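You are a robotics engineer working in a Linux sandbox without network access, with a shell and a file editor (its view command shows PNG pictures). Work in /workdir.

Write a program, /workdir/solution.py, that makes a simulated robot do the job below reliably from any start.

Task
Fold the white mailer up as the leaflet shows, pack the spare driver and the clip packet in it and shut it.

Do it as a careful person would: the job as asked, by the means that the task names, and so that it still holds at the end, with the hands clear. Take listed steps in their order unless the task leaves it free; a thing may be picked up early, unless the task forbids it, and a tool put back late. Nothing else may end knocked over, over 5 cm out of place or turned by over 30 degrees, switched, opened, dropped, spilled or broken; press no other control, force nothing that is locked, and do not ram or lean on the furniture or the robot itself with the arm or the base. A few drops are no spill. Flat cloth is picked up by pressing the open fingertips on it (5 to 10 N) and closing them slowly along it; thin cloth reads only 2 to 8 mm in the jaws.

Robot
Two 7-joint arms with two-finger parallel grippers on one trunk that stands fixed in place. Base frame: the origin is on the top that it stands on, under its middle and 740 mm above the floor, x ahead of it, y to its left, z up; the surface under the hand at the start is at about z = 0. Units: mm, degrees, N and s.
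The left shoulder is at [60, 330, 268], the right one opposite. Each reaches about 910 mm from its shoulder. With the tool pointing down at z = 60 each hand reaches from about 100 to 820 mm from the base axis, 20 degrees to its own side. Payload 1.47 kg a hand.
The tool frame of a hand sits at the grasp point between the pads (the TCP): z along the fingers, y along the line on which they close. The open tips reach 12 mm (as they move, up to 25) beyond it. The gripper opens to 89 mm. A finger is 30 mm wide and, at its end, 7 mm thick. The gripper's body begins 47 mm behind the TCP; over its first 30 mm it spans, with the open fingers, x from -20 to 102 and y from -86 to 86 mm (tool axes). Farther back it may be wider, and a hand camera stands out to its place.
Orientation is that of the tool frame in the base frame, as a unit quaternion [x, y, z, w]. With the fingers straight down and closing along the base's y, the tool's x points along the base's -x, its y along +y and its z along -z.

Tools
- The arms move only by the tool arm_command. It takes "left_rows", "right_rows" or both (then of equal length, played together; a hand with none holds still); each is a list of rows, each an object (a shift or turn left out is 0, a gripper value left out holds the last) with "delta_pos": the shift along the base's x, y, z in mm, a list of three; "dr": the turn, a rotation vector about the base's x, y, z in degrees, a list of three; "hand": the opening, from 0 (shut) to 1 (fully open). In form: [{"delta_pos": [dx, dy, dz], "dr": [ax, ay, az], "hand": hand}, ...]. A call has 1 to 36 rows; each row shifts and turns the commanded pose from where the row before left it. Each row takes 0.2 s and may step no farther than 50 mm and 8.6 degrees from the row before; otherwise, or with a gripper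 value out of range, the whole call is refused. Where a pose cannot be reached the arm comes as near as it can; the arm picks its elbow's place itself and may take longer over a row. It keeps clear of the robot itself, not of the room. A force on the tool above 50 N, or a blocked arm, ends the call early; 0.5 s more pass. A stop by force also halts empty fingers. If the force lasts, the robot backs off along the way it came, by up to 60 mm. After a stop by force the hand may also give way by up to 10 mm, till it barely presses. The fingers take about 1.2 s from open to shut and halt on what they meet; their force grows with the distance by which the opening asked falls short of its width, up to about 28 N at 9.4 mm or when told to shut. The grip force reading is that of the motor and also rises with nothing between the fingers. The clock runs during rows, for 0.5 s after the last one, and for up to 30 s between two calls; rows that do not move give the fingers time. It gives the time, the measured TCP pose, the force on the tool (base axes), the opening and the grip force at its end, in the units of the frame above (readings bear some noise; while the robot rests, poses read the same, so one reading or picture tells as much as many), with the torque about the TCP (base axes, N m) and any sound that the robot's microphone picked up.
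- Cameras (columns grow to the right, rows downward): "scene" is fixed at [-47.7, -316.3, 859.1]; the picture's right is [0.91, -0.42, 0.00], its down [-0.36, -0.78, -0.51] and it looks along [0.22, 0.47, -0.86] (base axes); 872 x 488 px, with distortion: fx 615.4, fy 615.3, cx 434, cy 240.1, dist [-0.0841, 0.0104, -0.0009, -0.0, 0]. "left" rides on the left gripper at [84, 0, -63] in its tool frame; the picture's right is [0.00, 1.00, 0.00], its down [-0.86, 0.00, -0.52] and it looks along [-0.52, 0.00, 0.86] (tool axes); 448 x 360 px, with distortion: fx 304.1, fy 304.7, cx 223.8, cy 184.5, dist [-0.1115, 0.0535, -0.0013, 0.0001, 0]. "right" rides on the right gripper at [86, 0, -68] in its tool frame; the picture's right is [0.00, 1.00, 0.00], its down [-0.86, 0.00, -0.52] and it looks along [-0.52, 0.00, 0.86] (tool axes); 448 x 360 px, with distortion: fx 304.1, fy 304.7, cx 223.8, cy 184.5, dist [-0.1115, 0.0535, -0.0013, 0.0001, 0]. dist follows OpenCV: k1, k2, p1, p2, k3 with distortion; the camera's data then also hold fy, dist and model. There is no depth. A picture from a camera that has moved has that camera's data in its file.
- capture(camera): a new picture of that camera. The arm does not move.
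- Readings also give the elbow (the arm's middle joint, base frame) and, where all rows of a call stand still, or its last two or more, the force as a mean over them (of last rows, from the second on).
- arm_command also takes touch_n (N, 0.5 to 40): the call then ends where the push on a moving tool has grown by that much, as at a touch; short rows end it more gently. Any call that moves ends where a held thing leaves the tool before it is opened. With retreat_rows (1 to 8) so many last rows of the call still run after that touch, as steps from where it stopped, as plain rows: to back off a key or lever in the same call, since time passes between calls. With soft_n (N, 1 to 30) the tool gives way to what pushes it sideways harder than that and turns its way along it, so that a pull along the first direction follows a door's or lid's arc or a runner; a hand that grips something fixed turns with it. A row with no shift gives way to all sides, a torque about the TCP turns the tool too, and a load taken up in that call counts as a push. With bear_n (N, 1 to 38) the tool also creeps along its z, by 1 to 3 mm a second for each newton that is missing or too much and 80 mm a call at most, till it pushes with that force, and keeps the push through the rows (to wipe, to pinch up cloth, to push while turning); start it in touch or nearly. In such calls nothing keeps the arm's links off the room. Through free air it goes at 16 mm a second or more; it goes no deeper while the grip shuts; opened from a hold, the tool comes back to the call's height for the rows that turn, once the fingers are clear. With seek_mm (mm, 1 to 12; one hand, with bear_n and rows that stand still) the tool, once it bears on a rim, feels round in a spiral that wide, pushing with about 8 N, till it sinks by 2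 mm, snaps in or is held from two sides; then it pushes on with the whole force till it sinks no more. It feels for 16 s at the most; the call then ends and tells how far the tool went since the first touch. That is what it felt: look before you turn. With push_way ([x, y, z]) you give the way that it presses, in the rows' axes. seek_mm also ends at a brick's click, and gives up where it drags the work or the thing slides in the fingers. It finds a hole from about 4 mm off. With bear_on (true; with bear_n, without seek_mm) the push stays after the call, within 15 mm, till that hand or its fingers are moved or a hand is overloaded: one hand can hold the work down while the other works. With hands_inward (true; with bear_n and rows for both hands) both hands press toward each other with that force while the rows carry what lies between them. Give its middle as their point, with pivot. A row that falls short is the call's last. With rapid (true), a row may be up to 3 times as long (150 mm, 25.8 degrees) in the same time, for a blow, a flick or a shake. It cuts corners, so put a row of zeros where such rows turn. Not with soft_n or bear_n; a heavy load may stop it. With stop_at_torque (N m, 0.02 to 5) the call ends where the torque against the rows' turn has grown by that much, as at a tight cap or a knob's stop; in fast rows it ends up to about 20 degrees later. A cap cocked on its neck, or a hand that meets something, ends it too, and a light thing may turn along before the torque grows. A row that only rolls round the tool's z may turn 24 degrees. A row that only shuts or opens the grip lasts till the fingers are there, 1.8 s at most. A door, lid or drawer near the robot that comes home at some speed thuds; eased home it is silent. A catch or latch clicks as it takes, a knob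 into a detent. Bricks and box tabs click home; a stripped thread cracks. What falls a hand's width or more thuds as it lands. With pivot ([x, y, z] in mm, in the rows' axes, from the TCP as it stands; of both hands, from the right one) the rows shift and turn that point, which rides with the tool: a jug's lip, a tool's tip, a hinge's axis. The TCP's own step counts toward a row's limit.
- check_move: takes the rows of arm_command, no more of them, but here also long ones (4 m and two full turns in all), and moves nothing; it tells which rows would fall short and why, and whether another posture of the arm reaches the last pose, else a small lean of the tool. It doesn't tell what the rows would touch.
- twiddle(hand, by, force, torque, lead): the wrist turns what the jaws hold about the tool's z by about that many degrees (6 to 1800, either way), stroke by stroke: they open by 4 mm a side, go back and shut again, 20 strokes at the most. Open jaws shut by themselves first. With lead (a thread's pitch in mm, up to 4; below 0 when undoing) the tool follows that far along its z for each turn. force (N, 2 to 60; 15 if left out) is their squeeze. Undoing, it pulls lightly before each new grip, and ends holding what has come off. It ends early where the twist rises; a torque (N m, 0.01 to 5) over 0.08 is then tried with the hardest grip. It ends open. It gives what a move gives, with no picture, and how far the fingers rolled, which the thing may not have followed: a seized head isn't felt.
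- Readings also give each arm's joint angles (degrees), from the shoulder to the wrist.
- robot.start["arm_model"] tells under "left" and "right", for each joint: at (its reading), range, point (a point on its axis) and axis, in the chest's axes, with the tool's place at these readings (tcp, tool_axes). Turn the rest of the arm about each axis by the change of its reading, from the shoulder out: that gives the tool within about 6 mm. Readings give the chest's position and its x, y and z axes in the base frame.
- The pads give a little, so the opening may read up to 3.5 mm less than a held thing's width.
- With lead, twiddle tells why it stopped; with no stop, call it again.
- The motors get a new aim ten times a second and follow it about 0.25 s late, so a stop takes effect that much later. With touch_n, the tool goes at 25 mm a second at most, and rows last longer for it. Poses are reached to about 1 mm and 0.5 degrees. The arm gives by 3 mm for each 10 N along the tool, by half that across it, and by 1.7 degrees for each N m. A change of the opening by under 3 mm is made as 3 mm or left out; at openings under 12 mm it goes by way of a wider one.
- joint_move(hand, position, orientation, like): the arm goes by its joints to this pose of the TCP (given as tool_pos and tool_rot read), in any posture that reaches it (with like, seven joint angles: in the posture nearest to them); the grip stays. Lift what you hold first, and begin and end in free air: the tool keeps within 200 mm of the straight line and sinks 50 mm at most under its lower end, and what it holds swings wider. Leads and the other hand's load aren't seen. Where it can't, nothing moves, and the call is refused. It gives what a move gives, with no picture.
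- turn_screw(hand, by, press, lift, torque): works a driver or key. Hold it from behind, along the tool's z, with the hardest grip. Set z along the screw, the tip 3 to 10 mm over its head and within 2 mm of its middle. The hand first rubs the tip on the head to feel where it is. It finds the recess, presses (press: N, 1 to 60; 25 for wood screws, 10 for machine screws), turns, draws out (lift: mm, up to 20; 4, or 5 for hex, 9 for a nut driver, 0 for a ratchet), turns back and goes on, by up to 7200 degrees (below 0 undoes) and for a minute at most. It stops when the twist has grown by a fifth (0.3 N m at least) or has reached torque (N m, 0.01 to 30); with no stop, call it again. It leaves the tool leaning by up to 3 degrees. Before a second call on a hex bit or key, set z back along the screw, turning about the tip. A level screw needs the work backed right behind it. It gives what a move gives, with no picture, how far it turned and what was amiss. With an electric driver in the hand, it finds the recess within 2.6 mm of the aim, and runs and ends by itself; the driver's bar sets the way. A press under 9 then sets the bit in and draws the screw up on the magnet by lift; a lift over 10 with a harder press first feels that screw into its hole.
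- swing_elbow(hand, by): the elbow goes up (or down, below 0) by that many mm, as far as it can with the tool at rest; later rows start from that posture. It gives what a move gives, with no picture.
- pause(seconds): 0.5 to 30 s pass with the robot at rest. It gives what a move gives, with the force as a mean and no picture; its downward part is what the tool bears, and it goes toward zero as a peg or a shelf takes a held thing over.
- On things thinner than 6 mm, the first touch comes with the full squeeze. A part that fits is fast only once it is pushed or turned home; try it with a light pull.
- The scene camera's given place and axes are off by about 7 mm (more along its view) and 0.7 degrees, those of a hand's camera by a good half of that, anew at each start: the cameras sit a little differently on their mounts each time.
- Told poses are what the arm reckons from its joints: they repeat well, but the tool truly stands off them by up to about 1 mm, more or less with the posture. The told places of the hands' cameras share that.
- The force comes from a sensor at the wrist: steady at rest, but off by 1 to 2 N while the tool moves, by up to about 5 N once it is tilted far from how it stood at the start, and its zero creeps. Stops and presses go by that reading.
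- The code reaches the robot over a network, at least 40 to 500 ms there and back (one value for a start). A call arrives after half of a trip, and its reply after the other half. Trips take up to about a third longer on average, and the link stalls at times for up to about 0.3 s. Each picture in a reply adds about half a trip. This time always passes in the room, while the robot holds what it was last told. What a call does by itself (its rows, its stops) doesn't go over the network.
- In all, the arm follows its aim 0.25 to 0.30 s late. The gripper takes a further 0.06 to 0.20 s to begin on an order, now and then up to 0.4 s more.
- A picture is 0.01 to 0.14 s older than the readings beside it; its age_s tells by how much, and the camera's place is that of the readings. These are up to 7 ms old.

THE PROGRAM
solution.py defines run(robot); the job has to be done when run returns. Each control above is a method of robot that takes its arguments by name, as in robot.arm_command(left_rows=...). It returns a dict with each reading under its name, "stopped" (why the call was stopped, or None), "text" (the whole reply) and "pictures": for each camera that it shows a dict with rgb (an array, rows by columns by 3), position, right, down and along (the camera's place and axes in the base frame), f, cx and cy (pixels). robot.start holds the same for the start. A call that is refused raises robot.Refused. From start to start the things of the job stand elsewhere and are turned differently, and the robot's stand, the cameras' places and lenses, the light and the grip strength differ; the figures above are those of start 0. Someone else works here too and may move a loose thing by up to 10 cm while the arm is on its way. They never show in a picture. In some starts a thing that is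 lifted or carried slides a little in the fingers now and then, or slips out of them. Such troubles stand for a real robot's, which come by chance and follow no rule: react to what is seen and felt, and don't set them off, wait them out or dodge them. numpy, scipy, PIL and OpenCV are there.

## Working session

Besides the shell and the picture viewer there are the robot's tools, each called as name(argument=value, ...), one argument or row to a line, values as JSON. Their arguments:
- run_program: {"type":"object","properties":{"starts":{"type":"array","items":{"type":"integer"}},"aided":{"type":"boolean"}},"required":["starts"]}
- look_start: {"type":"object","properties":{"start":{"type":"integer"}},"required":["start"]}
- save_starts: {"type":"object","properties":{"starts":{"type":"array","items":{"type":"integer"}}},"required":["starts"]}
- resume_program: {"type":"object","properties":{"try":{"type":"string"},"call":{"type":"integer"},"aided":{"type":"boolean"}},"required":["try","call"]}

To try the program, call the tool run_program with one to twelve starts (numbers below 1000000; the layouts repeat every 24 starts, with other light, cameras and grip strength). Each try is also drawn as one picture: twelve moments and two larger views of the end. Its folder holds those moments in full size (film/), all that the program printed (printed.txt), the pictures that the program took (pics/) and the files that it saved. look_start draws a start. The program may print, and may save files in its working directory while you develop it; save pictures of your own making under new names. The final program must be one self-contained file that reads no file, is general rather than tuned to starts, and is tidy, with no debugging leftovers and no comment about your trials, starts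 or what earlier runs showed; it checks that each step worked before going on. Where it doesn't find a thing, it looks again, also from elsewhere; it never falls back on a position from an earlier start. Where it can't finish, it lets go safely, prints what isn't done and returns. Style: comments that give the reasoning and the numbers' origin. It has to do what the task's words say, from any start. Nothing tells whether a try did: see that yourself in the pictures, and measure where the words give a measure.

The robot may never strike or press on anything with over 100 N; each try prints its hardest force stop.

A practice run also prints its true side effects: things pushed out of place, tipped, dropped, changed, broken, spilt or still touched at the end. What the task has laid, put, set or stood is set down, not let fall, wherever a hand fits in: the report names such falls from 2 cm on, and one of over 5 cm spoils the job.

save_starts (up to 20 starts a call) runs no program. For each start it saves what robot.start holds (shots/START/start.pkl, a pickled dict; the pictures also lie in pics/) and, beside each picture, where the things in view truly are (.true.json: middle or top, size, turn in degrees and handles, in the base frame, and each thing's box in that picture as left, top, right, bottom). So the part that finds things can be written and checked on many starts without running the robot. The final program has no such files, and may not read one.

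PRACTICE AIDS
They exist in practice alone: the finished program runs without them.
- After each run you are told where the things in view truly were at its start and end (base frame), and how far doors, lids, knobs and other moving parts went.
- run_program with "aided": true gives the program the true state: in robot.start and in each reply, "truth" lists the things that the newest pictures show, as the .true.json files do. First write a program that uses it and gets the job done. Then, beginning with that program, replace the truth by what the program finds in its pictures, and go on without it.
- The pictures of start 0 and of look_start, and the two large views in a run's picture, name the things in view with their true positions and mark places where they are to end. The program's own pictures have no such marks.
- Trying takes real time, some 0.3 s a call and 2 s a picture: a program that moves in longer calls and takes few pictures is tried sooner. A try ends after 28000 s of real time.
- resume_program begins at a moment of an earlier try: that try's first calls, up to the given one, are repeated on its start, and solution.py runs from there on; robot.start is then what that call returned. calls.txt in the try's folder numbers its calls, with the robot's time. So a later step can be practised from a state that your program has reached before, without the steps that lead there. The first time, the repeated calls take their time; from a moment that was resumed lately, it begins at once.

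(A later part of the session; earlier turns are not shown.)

run_program(
  starts=[48,49,55,56,57,59,64,69],
  aided=true,
)

```text
start 48: the program ran to its end; ended at 776 s after 377 calls; force stops 4, the hardest at 50 N; side effects: none; picture: runs/043_start48/film.png
truly, at the start (base frame, mm): white mailer middle [70.0, 152.0, 2.0], turned -85.0 degrees; spare driver middle [203.0, 370.0, 11.0], turned -82.0 degrees; leaflet middle [486.0, 128.0, 133.0], turned -81.0 degrees; white mailer tuck flap middle [304.0, 173.0, 2.0], turned to -0.0 degrees (shut 90.0, open 0.0); white mailer right lid wing middle [237.0, 72.0, 2.0], turned to 0.0 degrees (shut 90.0, open 0.0); white mailer lid middle [229.0, 167.0, 2.0], turned to -0.0 degrees (shut 90.0, open 0.0); white mailer right back ear middle [158.0, 58.0, 2.0], turned to 0.0 degrees (shut 90.0, open 0.0); white mailer left lid wing middle [220.0, 261.0, 2.0], turned to 0.0 degrees (shut 90.0, open 0.0); white mailer back wall middle [150.0, 159.0, 2.0], turned to -0.0 degrees (shut 90.0, open 0.0)
truly, at the end (base frame, mm): white mailer middle [295.0, 0.0, 2.0], turned -90.0 degrees; spare driver middle [300.0, 399.0, 11.0], turned 180.0 degrees; white mailer inside top [299.0, 0.0, 3.0], turned -90.0 degrees; clip packet middle [320.0, -299.0, 9.0], turned -90.0 degrees
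truly, parts that move: white mailer tuck flap turns from 90 (shut) to 0 (open) degrees: -0 at the start, -33.5 to 89.1 on the way, 4.5 at the end; white mailer right lid wing turns from 90 (shut) to 0 (open) degrees: 0 at the start, -1.4 to 1.4 on the way, -1.2 at the end; white mailer lid turns from 90 (shut) to 0 (open) degrees: -0 at the start, -0 to 6.7 on the way, 0.1 at the end; white mailer right back ear turns from 90 (shut) to 0 (open) degrees: 0 at the start, -1.3 to 152.6 on the way, 87.6 at the end; white mailer left lid wing turns from 90 (shut) to 0 (open) degrees: 0 at the start, -1.4 to 0.4 on the way, -1.1 at the end; white mailer back wall turns from 90 (shut) to 0 (open) degrees: -0 at the start, -0.1 to 136.3 on the way, 78.4 at the end; white mailer right inner wall turns from 90 (shut) to 0 (open) degrees: -0 at the start, -0 to 0.2 on the way, 0.1 at the end; white mailer right wall top turns from 90 (shut) to 0 (open) degrees: -0 at the start, -0.1 to 0.1 on the way, -0.1 at the end
0 #23 43s (70 152 -85) plan [305   0 -90] [155.   0. -90.] -1 -1
1 #54 118s (70 152 -85)
Could not draw the blank out: stopped (left hand): the force on the tool passed its limit at 50 N (the readings are from after the stop); the commanded pose is now the measured one.
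1 #129 258s (145 0 -90) tf=50
2 #135 272s (146 0 -90)
Could not fold up the back wall: stopped in row 1 (left hand): the force on the tool passed its limit at 50 N (the readings are from after the stop); the commanded pose is now the measured one.
2 #178 365s (303 -1 -91) bw=78 tf=5
3 #220 443s (301 1 -90) bw=72 fw=80
4 #247 519s (295 0 -90) bw=62 fw=90 lbe=88 lfe=93
5 #274 587s (305 0 -90) rbe=88 rfe=92
6 #343 710s (294 1 -90) bw=90 lfe=89 liw=70 low=90 lwt=40
Could not roll the first side wall in: the tab of the side wall did not click home.
6 #368 756s (295 0 -90) bw=78 fw=80 lbe=94 lfe=92 liw=80 low=54
Could not roll the first side wall in: stopped in row 1 (left hand): the force on the tool changed by as much as was asked; the commanded pose now lies on the row's line, as far along as the tool got.
Not done:
end #377 775s (295 0 -90) lbe=88 liw=70 1515

start 49: the program ran to its end; ended at 985 s after 496 calls; force stops 0; side effects: none; picture: runs/043_start49/film.png
truly, at the start (base frame, mm): white mailer middle [65.0, -166.0, 2.0], turned -73.0 degrees; spare driver middle [215.0, 92.0, 11.0], turned -110.0 degrees; clip packet middle [149.0, -590.0, 9.0], turned 127.0 degrees; white mailer tuck flap middle [290.0, -98.0, 2.0], turned to -0.0 degrees (shut 90.0, open 0.0); leaflet middle [499.0, -290.0, 133.0], turned -94.0 degrees; white mailer lid middle [218.0, -120.0, 2.0], turned to -0.0 degrees (shut 90.0, open 0.0); white mailer left lid wing middle [190.0, -29.0, 2.0], turned to 0.0 degrees (shut 90.0, open 0.0); white mailer right lid wing middle [245.0, -211.0, 2.0], turned to 0.0 degrees (shut 90.0, open 0.0); white mailer back wall middle [143.0, -143.0, 2.0], turned to -0.0 degrees (shut 90.0, open 0.0); white mailer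 left back ear middle [111.0, -46.0, 2.0], turned to 0.0 degrees (shut 90.0, open 0.0); white mailer right back ear middle [170.0, -240.0, 2.0], turned to 0.0 degrees (shut 90.0, open 0.0)
truly, at the end (base frame, mm): white mailer inside top [320.0, 10.0, 3.0], turned -81.0 degrees; leaflet middle [499.0, -290.0, 133.0], turned -94.0 degrees
truly, parts that move: white mailer tuck flap turns from 90 (shut) to 0 (open) degrees: -0 at the start, -34.2 to 107 on the way, 53.4 at the end; white mailer lid turns from 90 (shut) to 0 (open) degrees: -0 at the start, -13.5 to 86.5 on the way, 52.7 at the end; white mailer left lid wing turns from 90 (shut) to 0 (open) degrees: 0 at the start, -1.4 to 172 on the way, 99.9 at the end; white mailer right lid wing turns from 90 (shut) to 0 (open) degrees: 0 at the start, -1.4 to 172 on the way, 98 at the end; white mailer back wall turns from 90 (shut) to 0 (open) degrees: -0 at the start, -0.1 to 136.7 on the way, 91.2 at the end; white mailer left back ear turns from 90 (shut) to 0 (open) degrees: 0 at the start, -2.9 to 152 on the way, 89.4 at the end; white mailer right back ear turns from 90 (shut) to 0 (open) degrees: 0 at the start, -1.3 to 152.1 on the way, 89.4 at the end; white mailer right inner wall turns from 90 (shut) to 0 (open) degrees: -0 at the start, -0 to 129.3 on the way, 95.1 at the end
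0 #24 42s (65 -166 -73) plan [305   0 -90] [155.   0. -90.] -1 1
1 #110 216s (145 3 -90) tf=50
2 #148 293s (303 0 -91) bw=79 tf=5
3 #190 369s (302 1 -91) bw=71 fw=80
4 #217 440s (305 0 -90) bw=62 fw=90 rbe=87 rfe=92
5 #244 506s (306 0 -90) lbe=87 lfe=92
6 #316 630s (304 1 -90) bw=89 riw=89 row=90 rwt=90
7 #367 719s (305 0 -90) liw=86 low=90 lwt=93 riw=92 rwt=88
8 #387 753s (305 0 -90)
9 #409 791s (305 0 -90)
10 #430 837s (306 0 -90) rlw=102
11 #455 890s (304 0 -90) llw=100
12 #464 916s (305 0 -90) riw=94 tf=32
13 #481 954s (293 2 -88) liw=89 lwt=90 l=53 rlw=98 rwt=84 tf=51
Could not shut the lid: the lid stands at only 53 degrees.
13 #490 975s (314 5 -80) l=86
Could not shut the lid: stopped in row 2 (right hand): the force on the tool changed by as much as was asked; the commanded pose now lies on the row's line, as far along as the tool got.
Not done:
end #496 985s (316 10 -81) l=53 tf=53 1809

start 55: the program ran to its end; ended at 718 s after 387 calls; force stops 0; side effects: none; picture: runs/043_start55/film.png
truly, at the start (base frame, mm): white mailer middle [99.0, -165.0, 2.0], turned -111.0 degrees; spare driver middle [117.0, 139.0, 11.0], turned -139.0 degrees; white mailer inside top [103.0, -166.0, 3.0], turned -111.0 degrees; clip packet middle [191.0, -449.0, 9.0], turned 115.0 degrees; leaflet middle [478.0, -207.0, 133.0], turned -104.0 degrees; white mailer left lid wing middle [282.0, -134.0, 2.0], turned to 0.0 degrees (shut 90.0, open 0.0); white mailer tuck flap middle [318.0, -250.0, 2.0], turned to -0.0 degrees (shut 90.0, open 0.0); white mailer left back ear middle [210.0, -99.0, 2.0], turned to 0.0 degrees (shut 90.0, open 0.0); white mailer lid middle [248.0, -223.0, 2.0], turned to -0.0 degrees (shut 90.0, open 0.0);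 white mailer left inner wall middle [166.0, 6.0, 2.0], turned to -0.0 degrees (shut 90.0, open 0.0); white mailer left wall top middle [154.0, -25.0, 2.0], turned to -0.0 degrees (shut 90.0, open 0.0); white mailer back wall middle [174.0, -194.0, 2.0], turned to -0.0 degrees (shut 90.0, open 0.0); white mailer left outer wall middle [141.0, -58.0, 2.0], turned to -0.0 degrees (shut 90.0, open 0.0); white mailer right lid wing middle [213.0, -311.0, 2.0], turned to 0.0 degrees (shut 90.0, open 0.0)
truly, at the end (base frame, mm): white mailer middle [304.0, -1.0, 2.0], turned -90.0 degrees; white mailer inside top [308.0, -1.0, 3.0], turned -90.0 degrees; clip packet middle [191.0, -449.0, 9.0], turned 115.0 degrees; leaflet middle [480.0, -208.0, 133.0], turned -104.0 degrees
truly, parts that move: white mailer left lid wing turns from 90 (shut) to 0 (open) degrees: 0 at the start, -1.5 to 0.5 on the way, -1.3 at the end; white mailer tuck flap turns from 90 (shut) to 0 (open) degrees: -0 at the start, -34.4 to 89.7 on the way, 4.4 at the end; white mailer left back ear turns from 90 (shut) to 0 (open) degrees: 0 at the start, -2.9 to 152.5 on the way, 87.1 at the end; white mailer lid turns from 90 (shut) to 0 (open) degrees: -0 at the start, -0 to 7.5 on the way, 0.1 at the end; white mailer left inner wall turns from 90 (shut) to 0 (open) degrees: -0 at the start, -0 to 77 on the way, 2 at the end; white mailer left wall top turns from 90 (shut) to 0 (open) degrees: -0 at the start, -4.8 to 11.8 on the way, -1.6 at the end; white mailer back wall turns from 90 (shut) to 0 (open) degrees: -0 at the start, -0.1 to 136.7 on the way, 78.6 at the end; white mailer left outer wall turns from 90 (shut) to 0 (open) degrees: -0 at the start, -5 to 6.7 on the way, 0.1 at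 the end
0 #23 40s (99 -165 -111) plan [305   0 -90] [155.   0. -90.] -1 1
1 #142 258s (146 2 -90) liw=40 tf=50
2 #180 331s (302 -3 -91 t1) bw=78 liw=6 low=-3 lwt=-4 tf=5
3 #225 406s (300 -2 -91) bw=73 fw=80 liw=18 low=0 lwt=-1
4 #252 476s (305 0 -90) bw=63 fw=90 rbe=87 rfe=92
5 #279 540s (305 0 -90) bw=60 lbe=87 lfe=92
6 #351 655s (304 -1 -90) bw=91 rfe=89 riw=71 row=90 rwt=40
Could not roll the first side wall in: the tab of the side wall did not click home.
6 #378 700s (304 -1 -90) bw=79 fw=80 liw=2 rbe=92 rfe=92 riw=80 row=54
Could not roll the first side wall in: stopped in row 1 (right hand): the force on the tool changed by as much as was asked; the commanded pose now lies on the row's line, as far along as the tool got.
Not done:
end #387 718s (304 -1 -90) rbe=87 riw=71 1341

start 56: the program ran to its end; ended at 924 s after 492 calls; force stops 0; side effects: none; picture: runs/043_start56/film.png
truly, at the start (base frame, mm): white mailer middle [110.0, -185.0, 2.0], turned -27.0 degrees; spare driver middle [273.0, 117.0, 11.0], turned -140.0 degrees; white mailer inside top [112.0, -182.0, 3.0], turned -27.0 degrees; clip packet middle [181.0, -511.0, 9.0], turned -83.0 degrees; leaflet middle [509.0, -15.0, 133.0], turned -89.0 degrees; white mailer right lid wing middle [267.0, -87.0, 2.0], turned to 0.0 degrees (shut 90.0, open 0.0); white mailer right back ear middle [237.0, -161.0, 2.0], turned to 0.0 degrees (shut 90.0, open 0.0); white mailer tuck flap middle [217.0, 24.0, 2.0], turned to -0.0 degrees (shut 90.0, open 0.0); white mailer lid middle [183.0, -43.0, 2.0], turned to -0.0 degrees (shut 90.0, open 0.0); white mailer right inner wall middle [274.0, -269.0, 2.0], turned to -0.0 degrees (shut 90.0, open 0.0); white mailer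 right wall top middle [244.0, -253.0, 2.0], turned to -0.0 degrees (shut 90.0, open 0.0); white mailer right outer wall middle [213.0, -238.0, 2.0], turned to -0.0 degrees (shut 90.0, open 0.0); white mailer back wall middle [147.0, -114.0, 2.0], turned to -0.0 degrees (shut 90.0, open 0.0)
truly, at the end (base frame, mm): white mailer inside top [324.0, 9.0, 3.0], turned -80.0 degrees
truly, parts that move: white mailer right lid wing turns from 90 (shut) to 0 (open) degrees: 0 at the start, -1.4 to 172 on the way, 100.5 at the end; white mailer right back ear turns from 90 (shut) to 0 (open) degrees: 0 at the start, -1.3 to 152 on the way, 89.4 at the end; white mailer tuck flap turns from 90 (shut) to 0 (open) degrees: -0 at the start, -33.2 to 106.6 on the way, 54 at the end; white mailer lid turns from 90 (shut) to 0 (open) degrees: -0 at the start, -13.3 to 86.3 on the way, 52.4 at the end; white mailer right inner wall turns from 90 (shut) to 0 (open) degrees: -0 at the start, -0 to 127.1 on the way, 92.3 at the end; white mailer right wall top turns from 90 (shut) to 0 (open) degrees: -0 at the start, -0.2 to 93.1 on the way, 87.1 at the end; white mailer right outer wall turns from 90 (shut) to 0 (open) degrees: -0 at the start, -0.1 to 90.5 on the way, 89.6 at the end; white mailer back wall turns from 90 (shut) to 0 (open) degrees: -0 at the start, -0.1 to 136.3 on the way, 91.1 at the end
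0 #23 39s (110 -185 -27) plan [305   0 -90] [155.   0. -90.] -1 1
1 #106 191s (153 2 -90) tf=50
2 #144 266s (302 -2 -91) bw=78 tf=5
3 #189 341s (301 -2 -91) bw=73 fw=79
4 #216 411s (305 0 -90) bw=62 fw=90 rbe=87 rfe=92
5 #243 476s (305 1 -90) bw=59 lbe=87 lfe=92
6 #313 590s (304 0 -90) bw=89 rbe=89 riw=87 row=90 rwt=92
7 #365 676s (304 1 -90) lbe=89 liw=86 low=90 lwt=94
8 #385 708s (304 1 -90)
9 #406 742s (305 1 -90)
10 #427 786s (305 0 -90) riw=90 rlw=102 rwt=89
11 #452 836s (305 0 -90) llw=96
12 #461 860s (305 1 -90) tf=32
13 #477 896s (294 2 -88) liw=88 lwt=91 l=52 tf=51
Could not shut the lid: the lid stands at only 52 degrees.
13 #486 914s (319 5 -80) l=85
Could not shut the lid: stopped in row 2 (right hand): the force on the tool changed by as much as was asked; the commanded pose now lies on the row's line, as far along as the tool got.
Not done:
end #492 924s (320 8 -80) l=52 tf=54 1787

start 57: the program ran to its end; ended at 681 s after 368 calls; force stops 3, the hardest at 50 N; side effects: none; picture: runs/043_start57/film.png
truly, at the start (base frame, mm): white mailer middle [102.0, 154.0, 2.0], turned -122.0 degrees; spare driver middle [197.0, 433.0, 11.0], turned 169.0 degrees; white mailer inside top [105.0, 151.0, 3.0], turned -122.0 degrees; clip packet middle [236.0, -105.0, 9.0], turned 168.0 degrees; leaflet middle [481.0, 115.0, 133.0], turned -83.0 degrees; white mailer tuck flap middle [300.0, 28.0, 2.0], turned to -0.0 degrees (shut 90.0, open 0.0); white mailer left lid wing middle [287.0, 149.0, 2.0], turned to 0.0 degrees (shut 90.0, open 0.0); white mailer lid middle [237.0, 68.0, 2.0], turned to -0.0 degrees (shut 90.0, open 0.0); white mailer right lid wing middle [186.0, -12.0, 2.0], turned to 0.0 degrees (shut 90.0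, open 0.0); white mailer left back ear middle [223.0, 197.0, 2.0], turned to 0.0 degrees (shut 90.0, open 0.0); white mailer back wall middle [170.0, 110.0, 2.0], turned to -0.0 degrees (shut 90.0, open 0.0)
truly, at the end (base frame, mm): white mailer middle [285.0, 0.0, 2.0], turned -90.0 degrees; spare driver middle [280.0, 460.0, 11.0], turned -180.0 degrees; white mailer inside top [289.0, 0.0, 3.0], turned -90.0 degrees; clip packet middle [321.0, -301.0, 9.0], turned -90.0 degrees
truly, parts that move: white mailer tuck flap turns from 90 (shut) to 0 (open) degrees: -0 at the start, -33.9 to 89.8 on the way, 4.5 at the end; white mailer left lid wing turns from 90 (shut) to 0 (open) degrees: 0 at the start, -1.5 to 0.3 on the way, -1.2 at the end; white mailer lid turns from 90 (shut) to 0 (open) degrees: -0 at the start, -0 to 7 on the way, 0 at the end; white mailer right lid wing turns from 90 (shut) to 0 (open) degrees: 0 at the start, -1.4 to 0.2 on the way, -1.2 at the end; white mailer left back ear turns from 90 (shut) to 0 (open) degrees: 0 at the start, -2.5 to 151.7 on the way, 86.5 at the end; white mailer back wall turns from 90 (shut) to 0 (open) degrees: -0 at the start, -0.1 to 136.4 on the way, 78.2 at the end; white mailer left inner wall turns from 90 (shut) to 0 (open) degrees: -0 at the start, -0 to 127.4 on the way, 70.8 at the end; white mailer left wall top turns from 90 (shut) to 0 (open) degrees: -0 at the start, -0.6 to 70.4 on the way, 38 at the end
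0 #24 40s (102 154 -122) plan [295   0 -90] [145. -50. -90.] -1 -1
1 #56 109s (102 154 -122)
Could not draw the blank out: stopped (left hand): the force on the tool passed its limit at 50 N (the readings are from after the stop); the commanded pose is now the measured one.
1 #132 233s (136 -50 -90) tf=50
2 #170 306s (290 -1 -91) bw=78 tf=5
3 #211 376s (289 1 -90) bw=72 fw=80
4 #238 446s (285 -1 -90) bw=62 fw=90 lbe=86 lfe=93
5 #265 510s (305 1 -90) bw=59 rbe=86 rfe=92
6 #334 621s (284 0 -90) bw=88 lbe=90 lfe=89 liw=71 low=90 lwt=40 rbe=89
Could not roll the first side wall in: the tab of the side wall did not click home.
6 #359 664s (284 0 -90) bw=78 fw=80 lbe=93 lfe=92 liw=80 low=53 lwt=37 rbe=86
Could not roll the first side wall in: stopped in row 1 (left hand): the force on the tool changed by as much as was asked; the commanded pose now lies on the row's line, as far along as the tool got.
Not done:
end #368 681s (285 0 -90) lbe=86 liw=71 1406

start 59: the program ran to its end; ended at 79 s after 40 calls; force stops 0; side effects: none; picture: runs/043_start59/film.png
truly, at the start (base frame, mm): white mailer middle [109.0, -110.0, 2.0], turned -95.0 degrees; spare driver middle [13.0, 226.0, 11.0], turned 70.0 degrees; white mailer inside top [113.0, -111.0, 3.0], turned -95.0 degrees; clip packet middle [112.0, -496.0, 9.0], turned -130.0 degrees; leaflet middle [505.0, -90.0, 133.0], turned -92.0 degrees; white mailer tuck flap middle [343.0, -129.0, 2.0], turned to -0.0 degrees (shut 90.0, open 0.0); white mailer left lid wing middle [275.0, -29.0, 2.0], turned to 0.0 degrees (shut 90.0, open 0.0); white mailer lid middle [268.0, -123.0, 2.0], turned to -0.0 degrees (shut 90.0, open 0.0); white mailer left back ear middle [196.0, -16.0, 2.0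], turned to 0.0 degrees (shut 90.0, open 0.0); white mailer right lid wing middle [260.0, -218.0, 2.0], turned to 0.0 degrees (shut 90.0, open 0.0); white mailer back wall middle [190.0, -117.0, 2.0], turned to -0.0 degrees (shut 90.0, open 0.0); white mailer right back ear middle [180.0, -218.0, 2.0], turned to 0.0 degrees (shut 90.0, open 0.0); white mailer left outer wall middle [119.0, 4.0, 2.0], turned to -0.0 degrees (shut 90.0, open 0.0); white mailer left wall top middle [121.0, 39.0, 2.0], turned to -0.0 degrees (shut 90.0, open 0.0); white mailer left inner wall middle [124.0, 73.0, 2.0], turned to -0.0 degrees (shut 90.0, open 0.0); white mailer right outer wall middle [100.0, -225.0, 2.0], turned to -0.0 degrees (shut 90.0, open 0.0)
truly, at the end (base frame, mm): white mailer middle [109.0, -110.0, 2.0], turned -95.0 degrees; spare driver middle [13.0, 226.0, 11.0], turned 70.0 degrees; white mailer inside top [113.0, -111.0, 3.0], turned -95.0 degrees; clip packet middle [112.0, -496.0, 9.0], turned -130.0 degrees
truly, parts that move: white mailer tuck flap turns from 90 (shut) to 0 (open) degrees: -0 at the start, -0 to -0 on the way, -0 at the end; white mailer left lid wing turns from 90 (shut) to 0 (open) degrees: 0 at the start, 0 to 0 on the way, 0 at the end; white mailer lid turns from 90 (shut) to 0 (open) degrees: -0 at the start, -0 to -0 on the way, -0 at the end; white mailer left back ear turns from 90 (shut) to 0 (open) degrees: 0 at the start, 0 to 0 on the way, 0 at the end; white mailer right lid wing turns from 90 (shut) to 0 (open) degrees: 0 at the start, 0 to 0 on the way, 0 at the end; white mailer back wall turns from 90 (shut) to 0 (open) degrees: -0 at the start, -0 to -0 on the way, -0 at the end; white mailer right back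 ear turns from 90 (shut) to 0 (open) degrees: 0 at the start, 0 to 0 on the way, 0 at the end; white mailer left outer wall turns from 90 (shut) to 0 (open) degrees: -0 at the start, -0 to -0 on the way, -0 at the end
0 #25 50s (109 -110 -95) plan [305   0 -90] [155.   0. -90.] -1 1
1 #29 62s (109 -110 -95)
Could not draw the blank out: a pose is out of reach.
1 #38 79s (109 -110 -95)
Could not draw the blank out: it found no way there; nothing moved.
Not done:
end #39 79s (109 -110 -95) 129

start 64: the program ran to its end; ended at 73 s after 34 calls; force stops 3, the hardest at 57 N; side effects: none; picture: runs/043_start64/film.png
truly, at the start (base frame, mm): white mailer middle [177.0, -19.0, 2.0], turned -71.0 degrees; spare driver middle [233.0, 309.0, 11.0], turned 16.0 degrees; white mailer inside top [181.0, -18.0, 3.0], turned -71.0 degrees; clip packet middle [277.0, -317.0, 9.0], turned -105.0 degrees; leaflet middle [545.0, -7.0, 133.0], turned -90.0 degrees; white mailer right lid wing middle [358.0, -56.0, 2.0], turned to 0.0 degrees (shut 90.0, open 0.0); white mailer tuck flap middle [398.0, 59.0, 2.0], turned to -0.0 degrees (shut 90.0, open 0.0); white mailer right back ear middle [285.0, -89.0, 2.0], turned to 0.0 degrees (shut 90.0, open 0.0); white mailer left lid wing middle [295.0, 123.0, 2.0], turned to 0.0 degrees (shut 90.0, open 0.0); white mailer right inner wall middle [238.0, -193.0, 2.0], turned to -0.0 degrees (shut 90.0, open 0.0); white mailer right wall top middle [227.0, -161.0, 2.0], turned to -0.0 degrees (shut 90.0, open 0.0); white mailer lid middle [327.0, 34.0, 2.0], turned to -0.0 degrees (shut 90.0, open 0.0); white mailer right outer wall middle [215.0, -128.0, 2.0], turned to -0.0 degrees (shut 90.0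, open 0.0); white mailer left back ear middle [218.0, 103.0, 2.0], turned to 0.0 degrees (shut 90.0, open 0.0); white mailer back wall middle [253.0, 8.0, 2.0], turned to -0.0 degrees (shut 90.0, open 0.0); white mailer right front ear middle [136.0, -141.0, 2.0], turned to -0.0 degrees (shut 90.0, open 0.0)
truly, at the end (base frame, mm): white mailer middle [177.0, -19.0, 2.0], turned -71.0 degrees; spare driver middle [233.0, 309.0, 11.0], turned 16.0 degrees; white mailer inside top [181.0, -18.0, 3.0], turned -71.0 degrees; clip packet middle [277.0, -317.0, 9.0], turned -105.0 degrees
truly, parts that move: white mailer right lid wing turns from 90 (shut) to 0 (open) degrees: 0 at the start, 0 to 0 on the way, 0 at the end; white mailer tuck flap turns from 90 (shut) to 0 (open) degrees: -0 at the start, -0 to -0 on the way, -0 at the end; white mailer right back ear turns from 90 (shut) to 0 (open) degrees: 0 at the start, 0 to 0 on the way, 0 at the end; white mailer left lid wing turns from 90 (shut) to 0 (open) degrees: 0 at the start, 0 to 0 on the way, 0 at the end; white mailer right inner wall turns from 90 (shut) to 0 (open) degrees: -0 at the start, -0 to -0 on the way, -0 at the end; white mailer right wall top turns from 90 (shut) to 0 (open) degrees: -0 at the start, -0 to -0 on the way, -0 at the end; white mailer lid turns from 90 (shut) to 0 (open) degrees: -0 at the start, -0 to -0 on the way, -0 at the end; white mailer right outer wall turns from 90 (shut) to 0 (open) degrees: -0 at the start, -0 to -0 on the way, -0 at the end
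0 #24 42s (177 -19 -71) plan [305   0 -90] [155.   0. -90.] -1 1
1 #27 61s (177 -19 -71)
Could not draw the blank out: a pose is out of reach.
Could not draw the blank out: stopped (right hand): the force on the tool passed its limit at 50 N (the readings are from after the stop); the commanded pose is now the measured one.
Not done:
end #34 73s (177 -19 -71) 123

start 69: the program ran to its end; ended at 649 s after 365 calls; force stops 0; side effects: none; picture: runs/043_start69/film.png
truly, at the start (base frame, mm): white mailer middle [136.0, 177.0, 2.0], turned -37.0 degrees; spare driver middle [139.0, 619.0, 11.0], turned -29.0 degrees; white mailer inside top [139.0, 180.0, 3.0], turned -37.0 degrees; clip packet middle [276.0, -118.0, 9.0], turned 162.0 degrees; leaflet middle [503.0, 223.0, 133.0], turned -83.0 degrees; white mailer right inner wall middle [283.0, 66.0, 2.0], turned to -0.0 degrees (shut 90.0, open 0.0); white mailer right wall top middle [256.0, 87.0, 2.0], turned to -0.0 degrees (shut 90.0, open 0.0); white mailer right back ear middle [265.0, 179.0, 2.0], turned to 0.0 degrees (shut 90.0, open 0.0); white mailer right lid wing middle [308.0, 247.0, 2.0], turned to 0.0 degrees (shut 90.0, open 0.0); white mailer right outer wall middle [228.0, 108.0, 2.0], turned to -0.0 degrees (shut 90.0, open 0.0); white mailer right front ear middle [169.0, 53.0, 2.0], turned to -0.0 degrees (shut 90.0, open 0.0); white mailer back wall middle [185.0, 242.0, 2.0], turned to -0.0 degrees (shut 90.0, open 0.0); white mailer lid middle [233.0, 304.0, 2.0], turned to -0.0 degrees (shut 90.0, open 0.0); white mailer tuck flap middle [278.0, 364.0, 2.0], turned to -0.0 degrees (shut 90.0, open 0.0); white mailer front wall middle [88.0, 113.0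, 2.0], turned to 0.0 degrees (shut 90.0, open 0.0)
truly, at the end (base frame, mm): white mailer middle [304.0, -1.0, 2.0], turned -90.0 degrees; spare driver middle [139.0, 619.0, 11.0], turned -29.0 degrees; white mailer inside top [308.0, -1.0, 3.0], turned -90.0 degrees; clip packet middle [459.0, -141.0, 9.0], turned -135.0 degrees; leaflet middle [503.0, 223.0, 133.0], turned -83.0 degrees
truly, parts that move: white mailer right inner wall turns from 90 (shut) to 0 (open) degrees: -0 at the start, -0 to 72.4 on the way, 11.5 at the end; white mailer right wall top turns from 90 (shut) to 0 (open) degrees: -0 at the start, -3.6 to 13.4 on the way, 0 at the end; white mailer right back ear turns from 90 (shut) to 0 (open) degrees: 0 at the start, -3 to 152.7 on the way, 87 at the end; white mailer right lid wing turns from 90 (shut) to 0 (open) degrees: 0 at the start, -1.4 to 0.3 on the way, -1.2 at the end; white mailer right outer wall turns from 90 (shut) to 0 (open) degrees: -0 at the start, -3.5 to 9.4 on the way, 0.1 at the end; white mailer right front ear turns from 90 (shut) to 0 (open) degrees: -0 at the start, -3.1 to 161.3 on the way, 89.6 at the end; white mailer back wall turns from 90 (shut) to 0 (open) degrees: -0 at the start, -0.1 to 136.8 on the way, 78.5 at the end; white mailer lid turns from 90 (shut) to 0 (open) degrees: -0 at the start, -0 to 8.1 on the way, -0 at the end
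0 #24 38s (136 177 -37) plan [305   0 -90] [155.   0. -90.] 1 -1
1 #123 214s (145 2 -90) riw=38 rwt=3 tf=50
2 #160 282s (300 0 -89) bw=78 riw=4 rwt=-3 tf=5
3 #203 351s (299 0 -89) bw=72 fw=80 riw=15 rwt=0
4 #230 418s (305 0 -90) bw=60 fw=90 lbe=87 lfe=92
5 #257 481s (306 0 -90) bw=63 rbe=87 rfe=92
6 #331 592s (304 -1 -90) bw=90 lfe=89 liw=71 low=90 lwt=40
Could not roll the first side wall in: the tab of the side wall did not click home.
6 #356 632s (304 -1 -90) bw=79 fw=80 lbe=92 lfe=92 liw=80 low=54 riw=2
Could not roll the first side wall in: stopped in row 1 (left hand): the force on the tool changed by as much as was asked; the commanded pose now lies on the row's line, as far along as the tool got.
Not done:
end #365 648s (304 -1 -90) lbe=87 liw=71 riw=12 1286
```

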